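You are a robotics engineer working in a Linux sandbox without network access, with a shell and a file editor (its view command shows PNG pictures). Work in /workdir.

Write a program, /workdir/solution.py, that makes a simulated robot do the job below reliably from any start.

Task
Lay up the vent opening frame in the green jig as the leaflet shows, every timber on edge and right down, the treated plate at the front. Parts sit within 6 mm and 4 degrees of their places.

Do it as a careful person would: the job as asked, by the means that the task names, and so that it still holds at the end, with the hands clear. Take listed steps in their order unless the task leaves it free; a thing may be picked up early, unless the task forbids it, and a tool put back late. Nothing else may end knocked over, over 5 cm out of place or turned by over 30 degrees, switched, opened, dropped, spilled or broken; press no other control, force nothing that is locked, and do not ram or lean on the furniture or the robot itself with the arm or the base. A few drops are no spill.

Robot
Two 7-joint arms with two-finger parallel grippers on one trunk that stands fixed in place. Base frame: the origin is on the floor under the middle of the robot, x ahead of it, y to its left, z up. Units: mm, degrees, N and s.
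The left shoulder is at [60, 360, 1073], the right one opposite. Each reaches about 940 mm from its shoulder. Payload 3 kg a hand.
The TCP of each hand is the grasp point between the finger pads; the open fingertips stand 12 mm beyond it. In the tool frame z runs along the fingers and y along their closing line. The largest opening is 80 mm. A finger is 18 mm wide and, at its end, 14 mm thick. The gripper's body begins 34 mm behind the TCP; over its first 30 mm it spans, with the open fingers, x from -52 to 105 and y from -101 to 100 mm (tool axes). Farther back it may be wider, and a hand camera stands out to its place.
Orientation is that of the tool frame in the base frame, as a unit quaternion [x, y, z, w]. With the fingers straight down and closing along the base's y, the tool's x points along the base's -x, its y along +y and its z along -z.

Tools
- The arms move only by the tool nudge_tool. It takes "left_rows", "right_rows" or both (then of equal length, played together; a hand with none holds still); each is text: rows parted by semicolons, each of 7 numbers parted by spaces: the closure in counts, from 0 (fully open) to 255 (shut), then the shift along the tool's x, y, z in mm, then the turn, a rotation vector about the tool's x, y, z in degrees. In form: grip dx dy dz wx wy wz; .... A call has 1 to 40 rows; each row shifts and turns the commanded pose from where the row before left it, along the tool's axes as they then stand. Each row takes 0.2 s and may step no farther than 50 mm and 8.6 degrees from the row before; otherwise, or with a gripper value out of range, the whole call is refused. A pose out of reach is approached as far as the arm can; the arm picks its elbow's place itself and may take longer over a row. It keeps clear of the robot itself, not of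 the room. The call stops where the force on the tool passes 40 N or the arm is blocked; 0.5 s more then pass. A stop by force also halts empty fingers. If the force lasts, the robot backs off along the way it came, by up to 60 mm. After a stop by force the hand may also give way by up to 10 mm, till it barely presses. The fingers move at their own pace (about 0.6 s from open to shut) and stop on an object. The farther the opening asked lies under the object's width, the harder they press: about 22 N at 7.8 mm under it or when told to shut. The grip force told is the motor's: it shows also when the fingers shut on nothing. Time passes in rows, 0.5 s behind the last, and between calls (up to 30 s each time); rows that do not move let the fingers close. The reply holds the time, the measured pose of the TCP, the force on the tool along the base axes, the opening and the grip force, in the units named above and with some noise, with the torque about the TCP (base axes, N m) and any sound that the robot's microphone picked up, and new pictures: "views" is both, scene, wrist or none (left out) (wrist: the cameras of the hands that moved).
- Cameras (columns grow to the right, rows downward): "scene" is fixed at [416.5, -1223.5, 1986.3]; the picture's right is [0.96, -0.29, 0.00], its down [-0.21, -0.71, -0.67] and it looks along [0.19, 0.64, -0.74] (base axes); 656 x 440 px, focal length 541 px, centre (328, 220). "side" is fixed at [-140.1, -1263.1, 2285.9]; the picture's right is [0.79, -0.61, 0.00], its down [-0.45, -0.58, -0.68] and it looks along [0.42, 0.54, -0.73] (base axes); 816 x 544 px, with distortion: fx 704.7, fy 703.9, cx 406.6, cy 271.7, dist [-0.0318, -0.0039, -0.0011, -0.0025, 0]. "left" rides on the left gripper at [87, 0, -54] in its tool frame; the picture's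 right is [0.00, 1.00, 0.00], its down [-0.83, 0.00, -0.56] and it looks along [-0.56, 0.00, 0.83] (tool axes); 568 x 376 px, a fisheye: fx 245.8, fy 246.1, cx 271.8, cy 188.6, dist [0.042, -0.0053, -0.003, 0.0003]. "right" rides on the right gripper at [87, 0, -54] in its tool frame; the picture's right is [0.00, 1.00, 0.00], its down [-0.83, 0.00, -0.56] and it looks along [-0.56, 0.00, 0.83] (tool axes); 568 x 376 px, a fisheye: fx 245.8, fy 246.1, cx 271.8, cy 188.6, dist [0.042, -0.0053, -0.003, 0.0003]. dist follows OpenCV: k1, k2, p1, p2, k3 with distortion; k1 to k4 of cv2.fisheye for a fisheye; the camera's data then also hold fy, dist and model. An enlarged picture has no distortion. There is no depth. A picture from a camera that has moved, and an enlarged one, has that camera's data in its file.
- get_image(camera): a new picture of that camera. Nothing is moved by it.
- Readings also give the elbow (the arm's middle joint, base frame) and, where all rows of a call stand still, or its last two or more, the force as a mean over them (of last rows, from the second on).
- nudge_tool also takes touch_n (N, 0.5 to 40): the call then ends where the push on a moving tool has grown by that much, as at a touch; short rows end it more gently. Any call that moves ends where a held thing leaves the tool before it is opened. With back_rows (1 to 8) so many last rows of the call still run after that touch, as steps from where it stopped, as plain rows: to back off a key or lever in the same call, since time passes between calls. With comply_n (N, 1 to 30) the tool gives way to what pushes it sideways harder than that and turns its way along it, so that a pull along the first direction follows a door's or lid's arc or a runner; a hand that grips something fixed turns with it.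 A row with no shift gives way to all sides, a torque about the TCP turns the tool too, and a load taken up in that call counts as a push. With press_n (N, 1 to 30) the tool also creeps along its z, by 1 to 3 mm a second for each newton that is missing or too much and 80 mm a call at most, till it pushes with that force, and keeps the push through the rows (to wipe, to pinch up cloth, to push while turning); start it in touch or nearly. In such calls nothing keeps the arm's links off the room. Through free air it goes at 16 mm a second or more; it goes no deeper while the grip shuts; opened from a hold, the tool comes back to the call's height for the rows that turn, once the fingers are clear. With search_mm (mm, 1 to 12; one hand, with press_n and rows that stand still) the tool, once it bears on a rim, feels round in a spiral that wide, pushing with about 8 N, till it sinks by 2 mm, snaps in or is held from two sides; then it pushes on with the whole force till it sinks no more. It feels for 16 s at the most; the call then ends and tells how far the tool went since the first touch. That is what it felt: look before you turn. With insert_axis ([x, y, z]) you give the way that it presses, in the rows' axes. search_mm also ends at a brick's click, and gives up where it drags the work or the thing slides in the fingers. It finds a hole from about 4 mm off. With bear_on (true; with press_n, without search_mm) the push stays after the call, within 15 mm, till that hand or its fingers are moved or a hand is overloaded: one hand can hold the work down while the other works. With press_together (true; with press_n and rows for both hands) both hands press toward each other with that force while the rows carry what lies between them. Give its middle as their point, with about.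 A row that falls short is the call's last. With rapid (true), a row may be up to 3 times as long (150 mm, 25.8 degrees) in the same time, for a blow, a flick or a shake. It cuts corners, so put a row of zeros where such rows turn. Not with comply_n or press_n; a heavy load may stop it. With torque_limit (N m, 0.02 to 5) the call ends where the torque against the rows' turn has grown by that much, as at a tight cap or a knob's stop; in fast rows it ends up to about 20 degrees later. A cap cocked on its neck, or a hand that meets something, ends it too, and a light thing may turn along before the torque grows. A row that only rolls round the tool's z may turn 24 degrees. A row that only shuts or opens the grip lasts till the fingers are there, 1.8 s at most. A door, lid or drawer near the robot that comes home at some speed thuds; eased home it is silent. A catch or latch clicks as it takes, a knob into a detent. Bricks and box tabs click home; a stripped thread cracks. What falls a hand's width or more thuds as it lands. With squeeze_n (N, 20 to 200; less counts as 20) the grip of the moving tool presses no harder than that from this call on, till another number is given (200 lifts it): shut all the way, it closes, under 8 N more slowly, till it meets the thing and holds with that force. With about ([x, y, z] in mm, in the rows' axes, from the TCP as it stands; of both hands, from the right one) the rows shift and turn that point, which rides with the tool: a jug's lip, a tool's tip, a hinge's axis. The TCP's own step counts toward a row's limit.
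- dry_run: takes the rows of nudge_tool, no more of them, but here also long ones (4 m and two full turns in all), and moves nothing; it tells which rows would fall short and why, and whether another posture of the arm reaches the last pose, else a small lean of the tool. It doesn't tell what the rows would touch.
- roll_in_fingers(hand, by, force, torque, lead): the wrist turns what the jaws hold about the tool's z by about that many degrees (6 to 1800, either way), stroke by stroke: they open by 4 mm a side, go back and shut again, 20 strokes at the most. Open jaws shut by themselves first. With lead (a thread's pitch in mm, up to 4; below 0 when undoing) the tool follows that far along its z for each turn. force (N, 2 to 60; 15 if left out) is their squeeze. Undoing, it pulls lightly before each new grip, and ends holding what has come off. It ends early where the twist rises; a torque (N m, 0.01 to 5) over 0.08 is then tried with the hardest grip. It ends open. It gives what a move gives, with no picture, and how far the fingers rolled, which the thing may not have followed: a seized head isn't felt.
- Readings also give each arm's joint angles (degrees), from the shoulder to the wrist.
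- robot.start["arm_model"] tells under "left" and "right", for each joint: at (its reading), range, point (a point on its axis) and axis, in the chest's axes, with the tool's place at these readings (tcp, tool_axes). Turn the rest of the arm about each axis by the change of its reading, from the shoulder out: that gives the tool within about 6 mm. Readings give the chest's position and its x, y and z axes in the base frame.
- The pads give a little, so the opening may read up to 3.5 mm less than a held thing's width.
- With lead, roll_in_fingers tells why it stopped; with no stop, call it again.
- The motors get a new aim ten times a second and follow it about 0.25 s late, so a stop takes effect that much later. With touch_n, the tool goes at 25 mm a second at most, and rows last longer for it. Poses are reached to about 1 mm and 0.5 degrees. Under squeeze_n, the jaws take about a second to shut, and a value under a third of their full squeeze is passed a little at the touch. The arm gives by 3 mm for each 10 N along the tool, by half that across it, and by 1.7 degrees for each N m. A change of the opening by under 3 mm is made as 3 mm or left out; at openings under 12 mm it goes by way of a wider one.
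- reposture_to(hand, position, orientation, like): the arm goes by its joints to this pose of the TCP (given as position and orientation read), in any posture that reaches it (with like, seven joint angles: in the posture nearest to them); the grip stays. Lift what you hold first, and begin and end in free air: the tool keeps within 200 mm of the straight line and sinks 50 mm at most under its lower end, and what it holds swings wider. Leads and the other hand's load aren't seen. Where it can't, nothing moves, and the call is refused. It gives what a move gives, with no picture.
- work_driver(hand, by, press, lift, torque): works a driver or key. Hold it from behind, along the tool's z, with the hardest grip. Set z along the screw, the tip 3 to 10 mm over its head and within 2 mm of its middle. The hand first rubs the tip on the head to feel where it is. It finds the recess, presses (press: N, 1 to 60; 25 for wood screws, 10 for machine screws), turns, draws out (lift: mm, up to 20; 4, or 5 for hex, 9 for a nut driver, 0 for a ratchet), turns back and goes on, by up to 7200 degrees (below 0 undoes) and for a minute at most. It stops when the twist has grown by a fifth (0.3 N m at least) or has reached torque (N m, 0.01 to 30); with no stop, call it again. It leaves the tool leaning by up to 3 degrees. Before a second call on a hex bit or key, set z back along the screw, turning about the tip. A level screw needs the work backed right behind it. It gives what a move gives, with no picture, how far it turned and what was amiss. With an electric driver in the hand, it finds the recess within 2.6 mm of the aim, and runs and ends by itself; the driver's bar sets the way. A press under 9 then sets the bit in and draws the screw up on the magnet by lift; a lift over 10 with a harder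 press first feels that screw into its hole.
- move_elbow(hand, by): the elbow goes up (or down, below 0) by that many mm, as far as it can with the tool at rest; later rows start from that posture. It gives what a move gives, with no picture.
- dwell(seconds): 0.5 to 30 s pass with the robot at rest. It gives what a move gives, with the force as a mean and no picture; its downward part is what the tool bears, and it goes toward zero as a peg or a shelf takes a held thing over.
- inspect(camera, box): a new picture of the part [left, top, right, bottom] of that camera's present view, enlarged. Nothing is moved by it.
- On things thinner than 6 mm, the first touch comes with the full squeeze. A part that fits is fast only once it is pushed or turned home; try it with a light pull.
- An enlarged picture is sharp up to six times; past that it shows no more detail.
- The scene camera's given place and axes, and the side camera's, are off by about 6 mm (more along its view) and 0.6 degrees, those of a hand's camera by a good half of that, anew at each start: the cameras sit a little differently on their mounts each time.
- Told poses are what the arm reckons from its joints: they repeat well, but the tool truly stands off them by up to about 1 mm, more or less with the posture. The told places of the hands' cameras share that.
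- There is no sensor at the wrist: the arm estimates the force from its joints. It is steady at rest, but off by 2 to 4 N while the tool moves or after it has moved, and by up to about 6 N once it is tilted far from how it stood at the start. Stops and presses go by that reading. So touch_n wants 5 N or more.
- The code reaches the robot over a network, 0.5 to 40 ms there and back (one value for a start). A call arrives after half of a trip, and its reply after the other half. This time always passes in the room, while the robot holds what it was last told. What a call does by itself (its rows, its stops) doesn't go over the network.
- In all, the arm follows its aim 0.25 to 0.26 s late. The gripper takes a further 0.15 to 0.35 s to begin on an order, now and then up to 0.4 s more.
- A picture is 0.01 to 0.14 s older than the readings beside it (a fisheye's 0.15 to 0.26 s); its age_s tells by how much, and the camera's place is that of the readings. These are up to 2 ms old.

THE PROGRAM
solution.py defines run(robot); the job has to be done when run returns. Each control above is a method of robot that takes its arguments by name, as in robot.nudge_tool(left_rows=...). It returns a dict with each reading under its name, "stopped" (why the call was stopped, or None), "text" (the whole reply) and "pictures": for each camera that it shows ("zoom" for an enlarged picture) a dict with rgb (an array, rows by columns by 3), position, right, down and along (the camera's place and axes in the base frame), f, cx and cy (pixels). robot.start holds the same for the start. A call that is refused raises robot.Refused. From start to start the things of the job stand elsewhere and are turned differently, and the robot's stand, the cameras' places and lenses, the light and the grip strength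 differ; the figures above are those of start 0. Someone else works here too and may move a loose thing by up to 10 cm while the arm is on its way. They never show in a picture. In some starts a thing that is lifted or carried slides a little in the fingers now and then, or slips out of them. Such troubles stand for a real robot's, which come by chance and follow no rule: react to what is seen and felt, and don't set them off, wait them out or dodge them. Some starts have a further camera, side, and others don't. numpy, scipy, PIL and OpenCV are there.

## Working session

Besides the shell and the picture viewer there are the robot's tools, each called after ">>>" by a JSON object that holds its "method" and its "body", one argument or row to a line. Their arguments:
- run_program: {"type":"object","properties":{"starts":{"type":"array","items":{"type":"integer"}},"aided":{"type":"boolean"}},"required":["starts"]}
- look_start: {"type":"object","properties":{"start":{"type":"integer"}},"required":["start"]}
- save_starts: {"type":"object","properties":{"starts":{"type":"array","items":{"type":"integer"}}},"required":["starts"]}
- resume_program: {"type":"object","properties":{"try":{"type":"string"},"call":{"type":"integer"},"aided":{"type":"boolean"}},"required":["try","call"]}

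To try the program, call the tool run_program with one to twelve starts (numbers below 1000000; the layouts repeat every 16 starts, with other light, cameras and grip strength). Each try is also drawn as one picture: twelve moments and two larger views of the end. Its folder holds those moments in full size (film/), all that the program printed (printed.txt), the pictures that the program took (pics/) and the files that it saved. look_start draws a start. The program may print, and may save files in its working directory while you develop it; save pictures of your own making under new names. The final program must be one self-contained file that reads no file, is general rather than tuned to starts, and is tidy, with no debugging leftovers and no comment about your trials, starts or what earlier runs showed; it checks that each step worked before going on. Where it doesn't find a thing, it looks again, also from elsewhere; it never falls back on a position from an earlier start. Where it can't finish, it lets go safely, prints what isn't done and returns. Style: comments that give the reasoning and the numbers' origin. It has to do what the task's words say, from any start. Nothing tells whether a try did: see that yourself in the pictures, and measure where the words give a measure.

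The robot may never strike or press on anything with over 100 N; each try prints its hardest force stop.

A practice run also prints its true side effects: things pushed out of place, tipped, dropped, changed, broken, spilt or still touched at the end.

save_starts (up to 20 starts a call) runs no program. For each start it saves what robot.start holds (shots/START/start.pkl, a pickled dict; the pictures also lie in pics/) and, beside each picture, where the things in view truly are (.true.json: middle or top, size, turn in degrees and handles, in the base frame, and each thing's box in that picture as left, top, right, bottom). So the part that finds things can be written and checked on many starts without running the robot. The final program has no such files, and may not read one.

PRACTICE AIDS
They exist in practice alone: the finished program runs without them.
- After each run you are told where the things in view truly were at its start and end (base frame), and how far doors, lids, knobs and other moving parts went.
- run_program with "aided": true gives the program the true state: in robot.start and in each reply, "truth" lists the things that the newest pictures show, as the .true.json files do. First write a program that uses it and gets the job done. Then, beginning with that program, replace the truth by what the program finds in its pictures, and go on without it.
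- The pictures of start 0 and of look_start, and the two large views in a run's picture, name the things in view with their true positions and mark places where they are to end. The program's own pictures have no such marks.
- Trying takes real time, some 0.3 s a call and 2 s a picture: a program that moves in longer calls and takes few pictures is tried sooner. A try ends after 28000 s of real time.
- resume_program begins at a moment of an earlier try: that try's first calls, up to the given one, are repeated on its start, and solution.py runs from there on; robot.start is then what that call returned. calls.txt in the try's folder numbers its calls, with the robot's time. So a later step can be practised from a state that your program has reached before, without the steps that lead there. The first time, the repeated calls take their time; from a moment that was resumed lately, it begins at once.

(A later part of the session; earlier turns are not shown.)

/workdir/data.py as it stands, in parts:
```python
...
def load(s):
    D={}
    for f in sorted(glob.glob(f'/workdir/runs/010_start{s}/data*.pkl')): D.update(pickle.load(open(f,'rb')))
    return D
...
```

>>> {"method": "run_program", "body": {
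  "starts": [32,33,34,35,36,37,38,39],
  "aided": true
}}

```text
start 32: the program ran to its end; ended at 945 s after 519 calls; force stops 0; side effects: none; picture: runs/025_start32/film.png
truly, at the start (base frame, mm): treated sole plate middle [708.0, 263.0, 844.0], turned -3.0 degrees; top plate middle [742.0, -559.0, 844.0], turned -3.0 degrees; king stud middle [598.0, 177.0, 844.0], turned 6.0 degrees; king stud middle [819.0, -468.0, 844.0], turned 2.0 degrees; header piece middle [763.0, 343.0, 844.0], turned 3.0 degrees; header piece middle [740.0, -649.0, 844.0], turned 1.0 degrees; jack stud middle [610.0, 456.0, 844.0], turned -19.0 degrees; jack stud middle [834.0, 454.0, 844.0], turned 10.0 degrees; cripple block middle [798.0, 178.0, 844.0], turned 1.0 degrees; cripple block middle [599.0, -474.0, 844.0], turned -1.0 degrees; cripple block middle [508.0, -478.0, 844.0], turned 17.0 degrees; rough sill middle [778.0, -731.0, 844.0], turned -4.0 degrees
truly, at the end (base frame, mm): treated sole plate middle [548.0, -150.0, 862.0], turned -90.0 degrees; top plate middle [873.0, -150.0, 862.0], turned -90.0 degrees; king stud middle [711.0, 72.0, 862.0], turned 0.0 degrees; king stud middle [712.0, -372.0, 862.0], turned 0.0 degrees; header piece middle [795.0, -151.0, 862.0], turned 90.0 degrees; header piece middle [834.0, -151.0, 862.0], turned 90.0 degrees; jack stud middle [671.0, 33.0, 862.0], turned 0.0 degrees; jack stud middle [671.0, -334.0, 862.0], turned 0.0 degrees; cripple block middle [602.0, -6.0, 862.0], turned 0.0 degrees; cripple block middle [603.0, -151.0, 862.0], turned -1.0 degrees; cripple block middle [602.0, -295.0, 862.0], turned 0.0 degrees; rough sill middle [659.0, -152.0, 862.0], turned 90.0 degrees
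[519] END 1081s real, 112 views, open 0

start 33: the program ran to its end; ended at 924 s after 506 calls; force stops 0; side effects: none; picture: runs/025_start33/film.png
truly, at the start (base frame, mm): treated sole plate middle [705.0, 259.0, 844.0], turned 4.0 degrees; top plate middle [785.0, -572.0, 844.0], turned 1.0 degrees; king stud middle [632.0, 174.0, 844.0], turned 0.0 degrees; king stud middle [817.0, -485.0, 844.0], turned 1.0 degrees; header piece middle [694.0, 356.0, 844.0], turned 0.0 degrees; header piece middle [665.0, -646.0, 844.0], turned 1.0 degrees; jack stud middle [574.0, 449.0, 844.0], turned 3.0 degrees; jack stud middle [816.0, 428.0, 844.0], turned 3.0 degrees; cripple block middle [828.0, 172.0, 844.0], turned 4.0 degrees; cripple block middle [613.0, -476.0, 844.0], turned -4.0 degrees; cripple block middle [482.0, -486.0, 844.0], turned -4.0 degrees; rough sill middle [775.0, -754.0, 844.0], turned 11.0 degrees
truly, at the end (base frame, mm): treated sole plate middle [548.0, -150.0, 862.0], turned -90.0 degrees; top plate middle [873.0, -150.0, 862.0], turned 90.0 degrees; king stud middle [711.0, 72.0, 862.0], turned 0.0 degrees; king stud middle [712.0, -372.0, 862.0], turned 0.0 degrees; header piece middle [795.0, -149.0, 862.0], turned 90.0 degrees; header piece middle [834.0, -150.0, 862.0], turned 90.0 degrees; jack stud middle [673.0, -333.0, 862.0], turned 0.0 degrees; jack stud middle [673.0, 34.0, 862.0], turned 0.0 degrees; cripple block middle [603.0, -150.0, 862.0], turned -1.0 degrees; cripple block middle [602.0, -294.0, 862.0], turned 0.0 degrees; cripple block middle [602.0, -5.0, 862.0], turned 1.0 degrees; rough sill middle [659.0, -150.0, 862.0], turned 90.0 degrees
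[506] END 1053s real, 108 views, open 0

start 34: the program ran to its end; ended at 1083 s after 593 calls; force stops 0; side effects: none; picture: runs/025_start34/film.png
truly, at the start (base frame, mm): treated sole plate middle [714.0, 256.0, 844.0], turned 2.0 degrees; top plate middle [781.0, -575.0, 844.0], turned 1.0 degrees; king stud middle [611.0, 177.0, 844.0], turned 3.0 degrees; king stud middle [813.0, -479.0, 844.0], turned 9.0 degrees; header piece middle [782.0, 331.0, 844.0], turned 1.0 degrees; header piece middle [710.0, -652.0, 844.0], turned 1.0 degrees; jack stud middle [598.0, 450.0, 844.0], turned 23.0 degrees; jack stud middle [859.0, 439.0, 844.0], turned -14.0 degrees; cripple block middle [915.0, 190.0, 844.0], turned -1.0 degrees; cripple block middle [592.0, -484.0, 844.0], turned -2.0 degrees; cripple block middle [485.0, -455.0, 844.0], turned -8.0 degrees; rough sill middle [735.0, -745.0, 844.0], turned 6.0 degrees
truly, at the end (base frame, mm): treated sole plate middle [548.0, -150.0, 862.0], turned -90.0 degrees; top plate middle [873.0, -149.0, 862.0], turned 90.0 degrees; king stud middle [711.0, 73.0, 862.0], turned 0.0 degrees; king stud middle [711.0, -372.0, 862.0], turned 0.0 degrees; header piece middle [797.0, -149.0, 862.0], turned 90.0 degrees; header piece middle [835.0, -148.0, 862.0], turned 90.0 degrees; jack stud middle [673.0, 34.0, 862.0], turned 0.0 degrees; jack stud middle [673.0, -333.0, 862.0], turned 0.0 degrees; cripple block middle [602.0, -5.0, 862.0], turned 1.0 degrees; cripple block middle [603.0, -295.0, 862.0], turned -1.0 degrees; cripple block middle [603.0, -150.0, 862.0], turned 0.0 degrees; rough sill middle [659.0, -151.0, 862.0], turned 90.0 degrees
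[347] MISHAP a timber slipped from the fingers [-60. 309. 166.]
[542] MISHAP a timber slipped from the fingers [  25. -594.  158.]
[593] END 1256s real, 127 views, open 0

start 35: the program ran to its end; ended at 922 s after 506 calls; force stops 0; side effects: none; picture: runs/025_start35/film.png
truly, at the start (base frame, mm): treated sole plate middle [743.0, 255.0, 844.0], turned 2.0 degrees; top plate middle [807.0, -551.0, 844.0], turned 2.0 degrees; king stud middle [617.0, 169.0, 844.0], turned 3.0 degrees; king stud middle [844.0, -464.0, 844.0], turned 3.0 degrees; header piece middle [711.0, 345.0, 844.0], turned 2.0 degrees; header piece middle [768.0, -629.0, 844.0], turned 0.0 degrees; jack stud middle [565.0, 454.0, 844.0], turned 6.0 degrees; jack stud middle [846.0, 450.0, 844.0], turned 15.0 degrees; cripple block middle [866.0, 185.0, 844.0], turned 1.0 degrees; cripple block middle [600.0, -485.0, 844.0], turned 5.0 degrees; cripple block middle [511.0, -533.0, 844.0], turned 3.0 degrees; rough sill middle [636.0, -755.0, 844.0], turned 11.0 degrees
truly, at the end (base frame, mm): treated sole plate middle [548.0, -150.0, 862.0], turned -90.0 degrees; top plate middle [873.0, -150.0, 862.0], turned 90.0 degrees; king stud middle [711.0, 73.0, 862.0], turned 0.0 degrees; king stud middle [712.0, -372.0, 862.0], turned 0.0 degrees; header piece middle [795.0, -149.0, 862.0], turned 90.0 degrees; header piece middle [833.0, -149.0, 862.0], turned 90.0 degrees; jack stud middle [672.0, 33.0, 862.0], turned 0.0 degrees; jack stud middle [671.0, -333.0, 862.0], turned 0.0 degrees; cripple block middle [603.0, -150.0, 862.0], turned 0.0 degrees; cripple block middle [602.0, -294.0, 862.0], turned 0.0 degrees; cripple block middle [602.0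, -6.0, 862.0], turned 0.0 degrees; rough sill middle [659.0, -150.0, 862.0], turned 90.0 degrees
[506] END 1040s real, 108 views, open 0

start 36: the program ran to its end; ended at 934 s after 509 calls; force stops 0; side effects: none; picture: runs/025_start36/film.png
truly, at the start (base frame, mm): treated sole plate middle [814.0, 255.0, 844.0], turned -2.0 degrees; top plate middle [725.0, -543.0, 844.0], turned 1.0 degrees; king stud middle [608.0, 193.0, 844.0], turned 0.0 degrees; king stud middle [820.0, -484.0, 844.0], turned 0.0 degrees; header piece middle [650.0, 337.0, 844.0], turned 1.0 degrees; header piece middle [703.0, -641.0, 844.0], turned -1.0 degrees; jack stud middle [605.0, 451.0, 844.0], turned 16.0 degrees; jack stud middle [860.0, 409.0, 844.0], turned 2.0 degrees; cripple block middle [829.0, 182.0, 844.0], turned 0.0 degrees; cripple block middle [605.0, -476.0, 844.0], turned 2.0 degrees; cripple block middle [513.0, -476.0, 844.0], turned 12.0 degrees; rough sill middle [697.0, -755.0, 844.0], turned 3.0 degrees
truly, at the end (base frame, mm): treated sole plate middle [548.0, -149.0, 862.0], turned -90.0 degrees; top plate middle [873.0, -149.0, 862.0], turned 90.0 degrees; king stud middle [710.0, 72.0, 862.0], turned 0.0 degrees; king stud middle [712.0, -373.0, 862.0], turned 0.0 degrees; header piece middle [796.0, -150.0, 862.0], turned 90.0 degrees; header piece middle [834.0, -149.0, 862.0], turned 90.0 degrees; jack stud middle [672.0, -334.0, 862.0], turned 0.0 degrees; jack stud middle [671.0, 34.0, 862.0], turned 0.0 degrees; cripple block middle [603.0, -5.0, 862.0], turned 1.0 degrees; cripple block middle [604.0, -150.0, 862.0], turned 0.0 degrees; cripple block middle [602.0, -294.0, 862.0], turned 0.0 degrees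; rough sill middle [659.0, -149.0, 862.0], turned 90.0 degrees
[509] END 1045s real, 108 views, open 0

start 37: the program ran to its end; ended at 932 s after 504 calls; force stops 0; side effects: none; picture: runs/025_start37/film.png
truly, at the start (base frame, mm): treated sole plate middle [768.0, 262.0, 844.0], turned 0.0 degrees; top plate middle [734.0, -561.0, 844.0], turned -3.0 degrees; king stud middle [634.0, 177.0, 844.0], turned 6.0 degrees; king stud middle [830.0, -491.0, 844.0], turned -1.0 degrees; header piece middle [687.0, 350.0, 844.0], turned -1.0 degrees; header piece middle [717.0, -626.0, 844.0], turned 0.0 degrees; jack stud middle [600.0, 448.0, 844.0], turned -4.0 degrees; jack stud middle [932.0, 429.0, 844.0], turned -4.0 degrees; cripple block middle [843.0, 195.0, 844.0], turned -2.0 degrees; cripple block middle [625.0, -466.0, 844.0], turned -8.0 degrees; cripple block middle [518.0, -495.0, 844.0], turned 1.0 degrees; rough sill middle [649.0, -697.0, 844.0], turned -3.0 degrees
truly, at the end (base frame, mm): treated sole plate middle [548.0, -150.0, 862.0], turned -90.0 degrees; top plate middle [872.0, -149.0, 862.0], turned 90.0 degrees; king stud middle [711.0, 73.0, 862.0], turned 0.0 degrees; king stud middle [711.0, -372.0, 862.0], turned 0.0 degrees; header piece middle [796.0, -151.0, 862.0], turned 90.0 degrees; header piece middle [834.0, -148.0, 862.0], turned 90.0 degrees; jack stud middle [671.0, 34.0, 862.0], turned 0.0 degrees; jack stud middle [673.0, -334.0, 862.0], turned 0.0 degrees; cripple block middle [603.0, -150.0, 862.0], turned 0.0 degrees; cripple block middle [603.0, -295.0, 862.0], turned 0.0 degrees; cripple block middle [602.0, -5.0, 862.0], turned 0.0 degrees; rough sill middle [659.0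, -148.0, 862.0], turned 90.0 degrees
[504] END 1085s real, 108 views, open 0

start 38: the program ran to its end; ended at 984 s after 539 calls; force stops 0; side effects: none; picture: runs/025_start38/film.png
truly, at the start (base frame, mm): treated sole plate middle [790.0, 253.0, 844.0], turned 2.0 degrees; top plate middle [769.0, -552.0, 844.0], turned 3.0 degrees; king stud middle [602.0, 187.0, 844.0], turned -1.0 degrees; king stud middle [821.0, -481.0, 844.0], turned 1.0 degrees; header piece middle [736.0, 337.0, 844.0], turned 0.0 degrees; header piece middle [678.0, -638.0, 844.0], turned -3.0 degrees; jack stud middle [566.0, 408.0, 844.0], turned -4.0 degrees; jack stud middle [790.0, 400.0, 844.0], turned 2.0 degrees; cripple block middle [917.0, 164.0, 844.0], turned 4.0 degrees; cripple block middle [596.0, -460.0, 844.0], turned -1.0 degrees; cripple block middle [505.0, -477.0, 844.0], turned 1.0 degrees; rough sill middle [749.0, -742.0, 844.0], turned -2.0 degrees
truly, at the end (base frame, mm): treated sole plate middle [548.0, -149.0, 862.0], turned -90.0 degrees; top plate middle [871.0, -149.0, 862.0], turned 90.0 degrees; king stud middle [710.0, 73.0, 862.0], turned 0.0 degrees; king stud middle [710.0, -372.0, 862.0], turned 0.0 degrees; header piece middle [795.0, -149.0, 862.0], turned 90.0 degrees; header piece middle [833.0, -151.0, 862.0], turned 90.0 degrees; jack stud middle [671.0, -334.0, 862.0], turned 0.0 degrees; jack stud middle [671.0, 35.0, 862.0], turned 0.0 degrees; cripple block middle [602.0, -5.0, 862.0], turned 0.0 degrees; cripple block middle [602.0, -294.0, 862.0], turned 0.0 degrees; cripple block middle [603.0, -149.0, 862.0], turned 0.0 degrees; rough sill middle [659.0, -147.0, 862.0], turned 90.0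 degrees
[268] MISHAP a timber doesn't sit as it should [123.   0.  44.]
[539] END 1129s real, 115 views, open 0

start 39: the program ran to its end; ended at 1020 s after 563 calls; force stops 0; side effects: none; picture: runs/025_start39/film.png
truly, at the start (base frame, mm): treated sole plate middle [698.0, 257.0, 844.0], turned 0.0 degrees; top plate middle [751.0, -553.0, 844.0], turned 1.0 degrees; king stud middle [604.0, 180.0, 844.0], turned -1.0 degrees; king stud middle [838.0, -483.0, 844.0], turned -1.0 degrees; header piece middle [697.0, 322.0, 844.0], turned 3.0 degrees; header piece middle [767.0, -638.0, 844.0], turned 0.0 degrees; jack stud middle [549.0, 446.0, 844.0], turned 13.0 degrees; jack stud middle [819.0, 451.0, 844.0], turned 26.0 degrees; cripple block middle [836.0, 189.0, 844.0], turned 1.0 degrees; cripple block middle [614.0, -475.0, 844.0], turned -10.0 degrees; cripple block middle [490.0, -478.0, 844.0], turned -16.0 degrees; rough sill middle [716.0, -728.0, 844.0], turned 8.0 degrees
truly, at the end (base frame, mm): treated sole plate middle [548.0, -150.0, 862.0], turned -90.0 degrees; top plate middle [874.0, -149.0, 862.0], turned 90.0 degrees; king stud middle [711.0, 73.0, 862.0], turned 0.0 degrees; king stud middle [711.0, -372.0, 862.0], turned 0.0 degrees; header piece middle [795.0, -150.0, 862.0], turned 90.0 degrees; header piece middle [834.0, -149.0, 862.0], turned 90.0 degrees; jack stud middle [673.0, 34.0, 862.0], turned 0.0 degrees; jack stud middle [673.0, -334.0, 862.0], turned 0.0 degrees; cripple block middle [602.0, -150.0, 862.0], turned 1.0 degrees; cripple block middle [603.0, -294.0, 862.0], turned 0.0 degrees; cripple block middle [602.0, -5.0, 862.0], turned 0.0 degrees; rough sill middle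 [659.0, -150.0, 862.0], turned 90.0 degrees
[99] MISHAP a timber slipped from the fingers [-13. 407. 140.]
[254] MISHAP a timber slipped from the fingers [  57. -489.  140.]
[563] END 1176s real, 122 views, open 0
```

```bash
cd /workdir; awk '$1>=240 && $1<=310' runs/025_start38/log.txt | cut -c1-200; grep -h "isn't where" runs/0{19,2}*/log.txt | head
```

```text
 241   406   feel False tcp [ -33.2 -488.9   52.6] F [-1.8 -0.4  2.1] 
 242   408   took 38.1 32.5 header [ -32.3 -489.    26.9] h176.5 t0.5 err [-0.3 -1.  -0.1] yaw -0.5 truetilt 0
 245   411   hold slide 1.3 swing 0.6 score 0.43
 249   422   hold slide -1.3 swing -0.2 score 0.35
 251   430   feel False tcp [ 92.2  -0.9 139.8] F [ 0.7 -0.5 -3.8] header [ 93.5  -0.5 113.7] h-90.0 t2.9 err [-0.5 -0.5  0.7] yaw -0.0 truetilt 3
 253   430   hold slide 1.3 swing 1.0 score 0.31
 254   435   feel False tcp [93.1 -1.9 74.3] F [ 1.5  0.5 -3. ] header [94.4 -1.5 48.2] h-90.0 t2.9 err [-0.6 -0.5  0.2] yaw -0.0 truetilt 3
 260   448   feel False tcp [61.5  0.5 61.3] F [ 1.  -1.5  1.7] 
 261   451   feel False tcp [96.5 -0.1 60.8] F [-3.5  0.2  3. ] 
 268   462   exam header [121.2   1.1  44.1] h-90.4 t0.9 err [2.2 2.1 0.1] yaw -0.4 truetilt 0 clarity 0.09
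 268   462 MISHAP a timber doesn't sit as it should [123.   0.  44.]
 269   464 RESCAN [123.    0.   44.5] ['header']
 285   485   missing []
 285   485 PICK left header [ 25.5 487.1  26.5] h0.1 t0.0 err [-0.5  0.1  0.5] yaw 0.1 truetilt 0 d18 L0 u0 o44 r0 -> bench [-186.   352.2   26.5]
 290   503   fit 1 header [ 26.  486.7  26.5] h-0.0 t0.0 err [-0.  -0.3  0.5] yaw -0.0 truetilt 0 clarity 0.78
 294   507   fit 2 header [ 26.  486.6  26.5] h0.0 t0.0 err [-0.  -0.4  0.5] yaw 0.0 truetilt 0 clarity 0.84
 296   511   feel False tcp [ 26.1 486.1  53.2] F [ 1.6 -1.7  1.6] 
 297   513   took 38.1 32.0 header [ 25.7 486.9  26.4] h0.1 t0.1 err [-0.3 -1.1 -0.6] yaw 0.1 truetilt 0
 300   515   hold slide 0.3 swing 0.0 score 0.38
 303   521   hold slide -1.3 swing -1.1 score 0.30
 305   525    stop: stopped in row 9 (left hand): the force on the tool changed by as much as was asked; the commanded pose now li [ 1.9  1.9 -6.2]
 305   525   feel True tcp [-185.7  351.9   53.2] F [ 1.9  1.9 -6.2] header [-185.9  352.    26.5] h30.3 t0.4 err [-0.9 -1.  -0.5] yaw 0.3 truetilt 0
 307   529 PICK right header [-185.9  352.    26.5] h30.0 t0.0 err [-1.9 -1.   0.5] yaw 0.0 truetilt 0 d12 L0 u0 o52 r0 -> slot [ 80.    1.7 174.4]
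 182   297 MISHAP a timber isn't where it was [  46. -579.   26.]
 206   331 MISHAP a timber isn't where it was [  46. -579.   26.]
 230   366 MISHAP a timber isn't where it was [  46. -579.   26.]
 254   400 MISHAP a timber isn't where it was [  45. -579.   26.]
 278   433 MISHAP a timber isn't where it was [  46. -579.   26.]
 302   467 MISHAP a timber isn't where it was [  45. -579.   26.]
 326   501 MISHAP a timber isn't where it was [  46. -579.   26.]
 350   535 MISHAP a timber isn't where it was [  45. -579.   26.]
 374   569 MISHAP a timber isn't where it was [  46. -579.   27.]
 398   603 MISHAP a timber isn't where it was [  46. -579.   26.]
```

```bash
cd /workdir && for s in 34 39; do grep -n -B6 -A8 MISHAP runs/025_start$s/log.txt | cut -c1-190; done
```

```text
114- 340   596   fit 2 jack stud [-111.8  599.3   26.5] h22.6 t0.0 err [ 0.2 -0.7  0.5] yaw -0.4 truetilt 0 clarity 0.74
115- 342   599   feel False tcp [-112.   600.    58.8] F [-0.5  0.6  0.7] 
116- 343   601   took 38.0 40.4 jack stud [-112.1  600.1   26.6] h22.8 t0.2 err [-0.1  0.1 -0.4] yaw -0.2 truetilt 0
117- 346   604   hold slide -0.0 swing 0.1 score 0.41
118- 347   610    stop: stopped in row 19 (left hand): the held thing left the tool; the commanded pose is now the measured one [-0.2  0.4  0.1]
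119- 347   610    sound: heard: thud
120: 347   610 MISHAP a timber slipped from the fingers [-60. 309. 166.]
121- 349   613 RESCAN [-60.5 309.4 165.5] ['jack stud']
122- 365   638   loose jack stud [-57.8 335.8  26.5] h-16.3 t0.0 err [-0.8 -0.2  0.5] yaw -0.3 truetilt 0
123- 365   638   missing []
124- 365   638 PICK left jack stud [-57.8 335.8  26.5] h-16.3 t0.0 err [-0.8 -0.2  0.5] yaw -0.3 truetilt 0 d12 L0 u0 o52 r0 -> slot [-39.5 179.  174.3]
125- 368   649   fit 1 jack stud [-57.7 335.7  26.5] h-16.1 t0.0 err [-0.7 -0.3  0.5] yaw -0.1 truetilt 0 clarity 0.78
126- 372   653   fit 2 jack stud [-57.7 335.6  26.5] h-16.2 t0.0 err [-0.7 -0.4  0.5] yaw -0.2 truetilt 0 clarity 0.77
127- 374   656   feel False tcp [-57.9 335.7  59.1] F [0.1 0.9 1.7] 
128- 375   658   took 38.0 39.5 jack stud [-57.6 335.5  26.6] h-16.2 t0.1 err [-0.6 -0.5 -0.4] yaw -0.2 truetilt 0
--
183- 534   972   fit 1 sill [  24.1 -595.6   26.5] h6.2 t0.0 err [-0.9 -0.6  0.5] yaw 0.2 truetilt 0 clarity 0.82
184- 538   976   fit 2 sill [  24.1 -595.7   26.5] h6.2 t0.0 err [-0.9 -0.7  0.5] yaw 0.2 truetilt 0 clarity 0.83
185- 540   979   feel False tcp [  24.  -595.3   59.1] F [-2.4  0.3  0.8] 
186- 541   981   took 38.0 39.9 sill [  24.3 -595.1   26.7] h5.9 t0.2 err [-0.7 -0.1 -0.3] yaw -0.1 truetilt 0
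187- 542   984    stop: stopped in row 9 (right hand): the held thing left the tool; the commanded pose is now the measured one [-2.2 -1.   0.6]
188- 542   984    sound: heard: thud
189: 542   984 MISHAP a timber slipped from the fingers [  25. -594.  158.]
190- 544   987 RESCAN [  24.7 -594.3  158.3] ['sill']
191- 560  1008   loose sill [  22.6 -589.7   26.5] h8.4 t0.0 err [-1.4  0.3  0.5] yaw 0.4 truetilt 0
192- 560  1008   missing []
193- 560  1008 PICK right sill [  22.6 -589.7   26.5] h8.4 t0.0 err [-1.4  0.3  0.5] yaw 0.4 truetilt 0 d12 L0 u0 o52 r0 -> slot [-48.    1.2 174.4]
194- 563  1019   fit 1 sill [  22.6 -589.9   26.5] h8.2 t0.0 err [-1.4  0.1  0.5] yaw 0.2 truetilt 0 clarity 0.84
195- 567  1023   fit 2 sill [  22.5 -589.7   26.5] h8.3 t0.0 err [-1.5  0.3  0.5] yaw 0.3 truetilt 0 clarity 0.83
196- 569  1026   feel False tcp [  22.9 -589.4   59.3] F [-2.  -0.6  1.4] 
197- 570  1028   took 38.0 40.0 sill [  22.5 -589.8   26.1] h8.1 t0.1 err [-1.5 -0.8 -0.9] yaw 0.1 truetilt 0
20-  88   136 PICK left sole plate [-12.6 407.3  26.5] h-0.0 t0.0 err [-0.6  0.3  0.5] yaw -0.0 truetilt 0 d18 L0 u0 o52 r0 -> slot [-162.    -2.1  174.5]
21-  91   141   fit 1 sole plate [-12.3 407.5  26.5] h-0.1 t0.0 err [-0.3  0.5  0.5] yaw -0.1 truetilt 0 clarity 0.89
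22-  95   145   fit 2 sole plate [-12.3 407.5  26.5] h-0.1 t0.0 err [-0.3  0.5  0.5] yaw -0.1 truetilt 0 clarity 0.89
23-  97   149   feel False tcp [-11.7 406.6  54. ] F [ 0.5 -2.5  3.4] 
24-  98   151   took 38.1 28.9 sole plate [-13.  407.4  26. ] h-0.0 t0.3 err [-1.   0.4 -1. ] yaw -0.0 truetilt 0
25-  99   153    stop: stopped in row 8 (left hand): the held thing left the tool; the commanded pose is now the measured one [-0.3 -0.5  0.6]
26:  99   153 MISHAP a timber slipped from the fingers [-13. 407. 140.]
27- 101   156 RESCAN [-12.6 407.2 139.9] ['sole plate']
28- 117   181   loose sole plate [-11.5 407.2  26.7] h180.0 t0.3 err [0.5 0.2 0.7] yaw -0.0 truetilt 0
29- 117   181   missing []
30- 117   181 PICK left sole plate [-11.5 407.2  26.7] h180.0 t0.3 err [0.5 0.2 0.7] yaw -0.0 truetilt 0 d18 L0 u0 o52 r0 -> slot [-162.    -2.1  174.5]
31- 120   193   fit 1 sole plate [-11.9 407.4  26.7] h179.9 t0.3 err [0.1 0.4 0.7] yaw -0.1 truetilt 0 clarity 0.90
32- 124   196   fit 2 sole plate [-11.9 407.7  26.7] h179.9 t0.3 err [0.1 0.7 0.7] yaw -0.1 truetilt 0 clarity 0.90
33- 126   200   feel False tcp [-11.5 406.8  54.4] F [ 1.2 -0.6  3.6] 
34- 127   202   took 38.1 29.2 sole plate [-12.  407.4  26. ] h180.0 t0.3 err [ 0.  -0.6 -1. ] yaw -0.0 truetilt 0
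--
75- 246   411   fit 1 header [  55.9 -488.7   26.5] h-0.1 t0.0 err [-1.1 -0.7  0.5] yaw -0.1 truetilt 0 clarity 0.88
76- 250   416   fit 2 header [  55.9 -488.7   26.5] h-0.1 t0.0 err [-1.1 -0.7  0.5] yaw -0.1 truetilt 0 clarity 0.80
77- 252   420   feel False tcp [  55.9 -488.9   52.5] F [0.3 0.4 0. ] 
78- 253   422   took 38.1 29.4 header [  55.9 -488.7   26.5] h-0.1 t0.0 err [-1.1 -0.7 -0.5] yaw -0.1 truetilt 0
79- 254   424    stop: stopped in row 8 (right hand): the held thing left the tool; the commanded pose is now the measured one [0.5 1.1 0.3]
80- 254   424    sound: heard: thud
81: 254   424 MISHAP a timber slipped from the fingers [  57. -489.  140.]
82- 256   428 RESCAN [  56.5 -488.7  139.6] ['header']
83- 272   447   loose header [  54.6 -486.    26.5] h1.7 t0.0 err [-1.4 -1.   0.5] yaw -0.3 truetilt 0
84- 272   447   missing []
85- 272   447 PICK right header [  54.6 -486.    26.5] h1.7 t0.0 err [-1.4 -1.   0.5] yaw -0.3 truetilt 0 d18 L0 u0 o52 r0 -> slot [ 92.    1.7 174.4]
86- 275   461   fit 1 header [  54.2 -485.2   26.5] h1.8 t0.0 err [-1.8 -0.2  0.5] yaw -0.2 truetilt 0 clarity 0.86
87- 279   465   fit 2 header [  54.2 -485.8   26.5] h1.6 t0.0 err [-1.8 -0.8  0.5] yaw -0.4 truetilt 0 clarity 0.85
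88- 281   468   feel False tcp [  54.4 -485.8   53.2] F [0.4 1.  0. ] 
89- 282   471   took 38.1 29.2 header [  54.1 -485.8   26.6] h1.4 t0.0 err [-1.9 -0.8 -0.4] yaw -0.6 truetilt 0
```

```bash
cd /workdir && grep -l "isn't where" runs/0{19,2}*/log.txt; cat > tmp/moved.py <<'E'
import pickle,glob,numpy as np,sys,re
for f in sorted(glob.glob('/workdir/runs/0[12]*/dbg.pkl')):
    D=pickle.load(open(f,'rb'))
    # every (name, centre) seen at bench level; report those that appear later than the survey
    seen={}
    for v in D['views']:
        for x in v['truth']:
            if 'centre' in x: seen.setdefault(x['name'],[]).append((v['n'],tuple(x['centre']),x.get('tilt')))
    out=[]
    for k,L in seen.items():
        U=[]
        for n,c,t in L:
            if abs(c[2]-844)<2 and not any(np.linalg.norm(np.subtract(c,u[1]))<6 for u in U): U.append((n,c))
        need={'king stud':2,'header piece':2,'jack stud':2,'cripple block':3}.get(k,1)
        if len(U)>need: out.append((k,[(n,int(c[0]),int(c[1])) for n,c in U]))
    print(f.split('/')[-2],out)
E
python tmp/moved.py | cut -c1-420 | tail -26
```

```text
runs/019_start0/log.txt
runs/019_start13/log.txt
019_start13 [('header piece', [(5, 733, 334), (5, 763, -601), (284, 543, 203)]), ('jack stud', [(5, 611, 461), (5, 879, 433), (366, 544, 202)]), ('cripple block', [(5, 913, 172), (5, 629, -461), (5, 523, -479), (105, 704, 413)])]
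019_start2 [('header piece', [(5, 782, 331), (5, 710, -652), (285, 526, 214)]), ('jack stud', [(5, 599, 449), (5, 860, 439), (367, 526, 215)]), ('cripple block', [(5, 916, 190), (5, 592, -484), (5, 485, -455), (105, 505, 335)])]
019_start3 [('header piece', [(5, 711, 345), (5, 769, -628), (263, 532, 205)]), ('jack stud', [(5, 565, 454), (5, 846, 451), (345, 531, 205)]), ('cripple block', [(5, 866, 185), (5, 600, -484), (5, 511, -533), (474, 551, 190)])]
019_start4 [('header piece', [(5, 650, 337), (5, 703, -641), (287, 533, 204)])]
019_start6 [('header piece', [(5, 736, 337), (5, 678, -638), (303, 525, 201)]), ('cripple block', [(5, 917, 164), (5, 596, -460), (5, 505, -477), (136, 805, 247)])]
019_start8 [('header piece', [(5, 677, 351), (5, 751, -647), (266, 508, 216)]), ('jack stud', [(5, 615, 456), (5, 923, 438), (343, 586, 235)])]
020_start0 [('header piece', [(5, 763, 344), (5, 740, -649), (277, 527, 215)]), ('jack stud', [(5, 610, 456), (5, 834, 454), (359, 527, 214)])]
020_start2 [('cripple block', [(5, 916, 190), (5, 592, -484), (5, 485, -455), (107, 503, 336), (153, 588, -456)])]
020_start22 [('header piece', [(5, 736, 337), (5, 678, -638), (292, 525, 203)]), ('jack stud', [(5, 566, 408), (5, 790, 400), (374, 525, 217)]), ('cripple block', [(5, 917, 164), (5, 596, -460), (5, 505, -477), (138, 805, 247)])]
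020_start24 [('header piece', [(5, 677, 351), (5, 751, -647), (276, 506, 216)]), ('jack stud', [(5, 615, 456), (5, 923, 438), (358, 527, 202)])]
020_start27 [('header piece', [(5, 652, 335), (5, 822, -637), (275, 503, 218)]), ('jack stud', [(5, 608, 409), (5, 844, 455), (357, 523, 203)])]
020_start28 [('header piece', [(5, 789, 334), (5, 698, -653), (276, 525, 203)]), ('jack stud', [(5, 560, 426), (5, 920, 440), (353, 799, 361), (390, 506, 219)])]
020_start31 [('header piece', [(5, 700, 347), (5, 768, -645), (292, 519, 215)]), ('jack stud', [(5, 560, 448), (5, 857, 454), (374, 520, 216)]), ('cripple block', [(5, 873, 173), (5, 609, -481), (5, 480, -497), (107, 719, 440)])]
020_start4 [('header piece', [(5, 650, 337), (5, 703, -641), (279, 532, 204)]), ('jack stud', [(5, 605, 450), (5, 860, 408), (390, 532, 204)])]
021_start0 []
022_start0 []
023_start0 [('rough sill', [(6, 778, -730), (48, 639, -666), (119, 632, -661)])]
024_start0 []
025_start32 [('header piece', [(5, 763, 343), (5, 740, -649), (290, 528, 198)]), ('jack stud', [(5, 610, 456), (5, 834, 454), (375, 529, 198)])]
025_start33 [('header piece', [(5, 694, 356), (5, 665, -646), (279, 522, 206)]), ('jack stud', [(5, 574, 449), (5, 816, 428), (362, 502, 221)])]
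025_start34 [('header piece', [(5, 782, 331), (5, 710, -652), (297, 526, 214)]), ('jack stud', [(5, 598, 450), (5, 859, 439), (353, 653, 186), (419, 526, 214)]), ('cripple block', [(5, 915, 190), (5, 592, -484), (5, 485, -455), (109, 505, 335)])]
025_start35 [('header piece', [(5, 711, 345), (5, 768, -629), (277, 530, 205)]), ('jack stud', [(5, 565, 454), (5, 846, 450), (361, 531, 205)])]
025_start36 [('header piece', [(5, 650, 337), (5, 703, -641), (280, 532, 204)]), ('jack stud', [(5, 605, 451), (5, 860, 409), (365, 533, 204)])]
025_start37 [('header piece', [(5, 687, 350), (5, 717, -626), (277, 538, 203)]), ('jack stud', [(5, 600, 448), (5, 932, 429), (360, 538, 202)])]
025_start38 [('header piece', [(5, 736, 337), (5, 678, -638), (312, 526, 203)]), ('jack stud', [(5, 566, 408), (5, 790, 400), (394, 525, 203)]), ('cripple block', [(5, 917, 164), (5, 596, -460), (5, 505, -477), (139, 785, 263)])]
025_start39 [('header piece', [(5, 697, 322), (5, 767, -638), (334, 528, 201)]), ('jack stud', [(5, 549, 446), (5, 819, 451), (418, 509, 216)])]
```

```bash
cd /workdir && python - <<'E'
import json,numpy as np,mujoco
print(mujoco.__version__)
c=json.load(open('start0/pics/000_scene.json'))
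def hit(c,u,v,z=800):
    r=np.array(c['along'])+np.array(c['right'])*(u-c['cx'])/c['f']+np.array(c['down'])*(v-c['cy'])/c['f']
    p=np.array(c['position']); return (p+r*(z-p[2])/r[2]-(711,-150,818)).round()
for uv in((283,438),(430,438),(640,374),(385,57),(620,362),(300,62)): print(uv,hit(c,*uv))
print(json.load(open('start0/pics/000_side.json')).keys())
E
ls shots/0/pics; python -c "
import json;print(json.load(open('/workdir/shots/0/pics/000_scene.true.json')))" | cut -c1-900
```

```text
3.10.0
(283, 438) [-262. -628.  -18.]
(430, 438) [  43. -720.  -18.]
(640, 374) [ 577. -725.  -18.]
(385, 57) [495. 745. -18.]
(620, 362) [ 551. -685.  -18.]
(300, 62) [154. 808. -18.]
dict_keys(['position', 'right', 'down', 'along', 'f', 'cx', 'cy', 'fy', 'dist', 'model', 'age_s'])
000_left.json
000_left.png
000_left.true.json
000_right.json
000_right.png
000_right.true.json
000_scene.json
000_scene.png
000_scene.true.json
000_side.json
000_side.png
000_side.true.json
{'time_s': 0.0, 'things': [{'name': 'treated sole plate', 'centre': [708.0, 263.0, 844.0], 'size': [482.0, 38.0, 89.0], 'yaw': -3.0, 'tilt': 0, 'foot_top_z': [800.0, 889.0], 'box': [247, 94, 354, 129]}, {'name': 'top plate', 'centre': [742.0, -558.0, 844.0], 'size': [482.0, 38.0, 89.0], 'yaw': -3.0, 'tilt': 0, 'foot_top_z': [800.0, 889.0], 'box': [276, 278, 472, 348]}, {'name': 'king stud', 'centre': [598.0, 178.0, 844.0], 'size': [284.0, 38.0, 89.0], 'yaw': 6.0, 'tilt': 0, 'foot_top_z': [800.0, 889.0], 'box': [217, 115, 300, 163]}, {'name': 'king stud', 'centre': [819.0, -467.0, 844.0], 'size': [284.0, 38.0, 89.0], 'yaw': 2.0, 'tilt': 0, 'foot_top_z': [800.0, 889.0], 'box': [337, 247, 446, 303]}, {'name': 'header piece', 'centre': [763.0, 344.0, 844.0], 'size': [404.0, 38.0, 89.0], 'yaw': 3.0, 'tilt': 0, 'foot_top_z':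 [800.0, 889.0], 'box': [245, 78, 349, 109]}, {'name': 'header piece',
```

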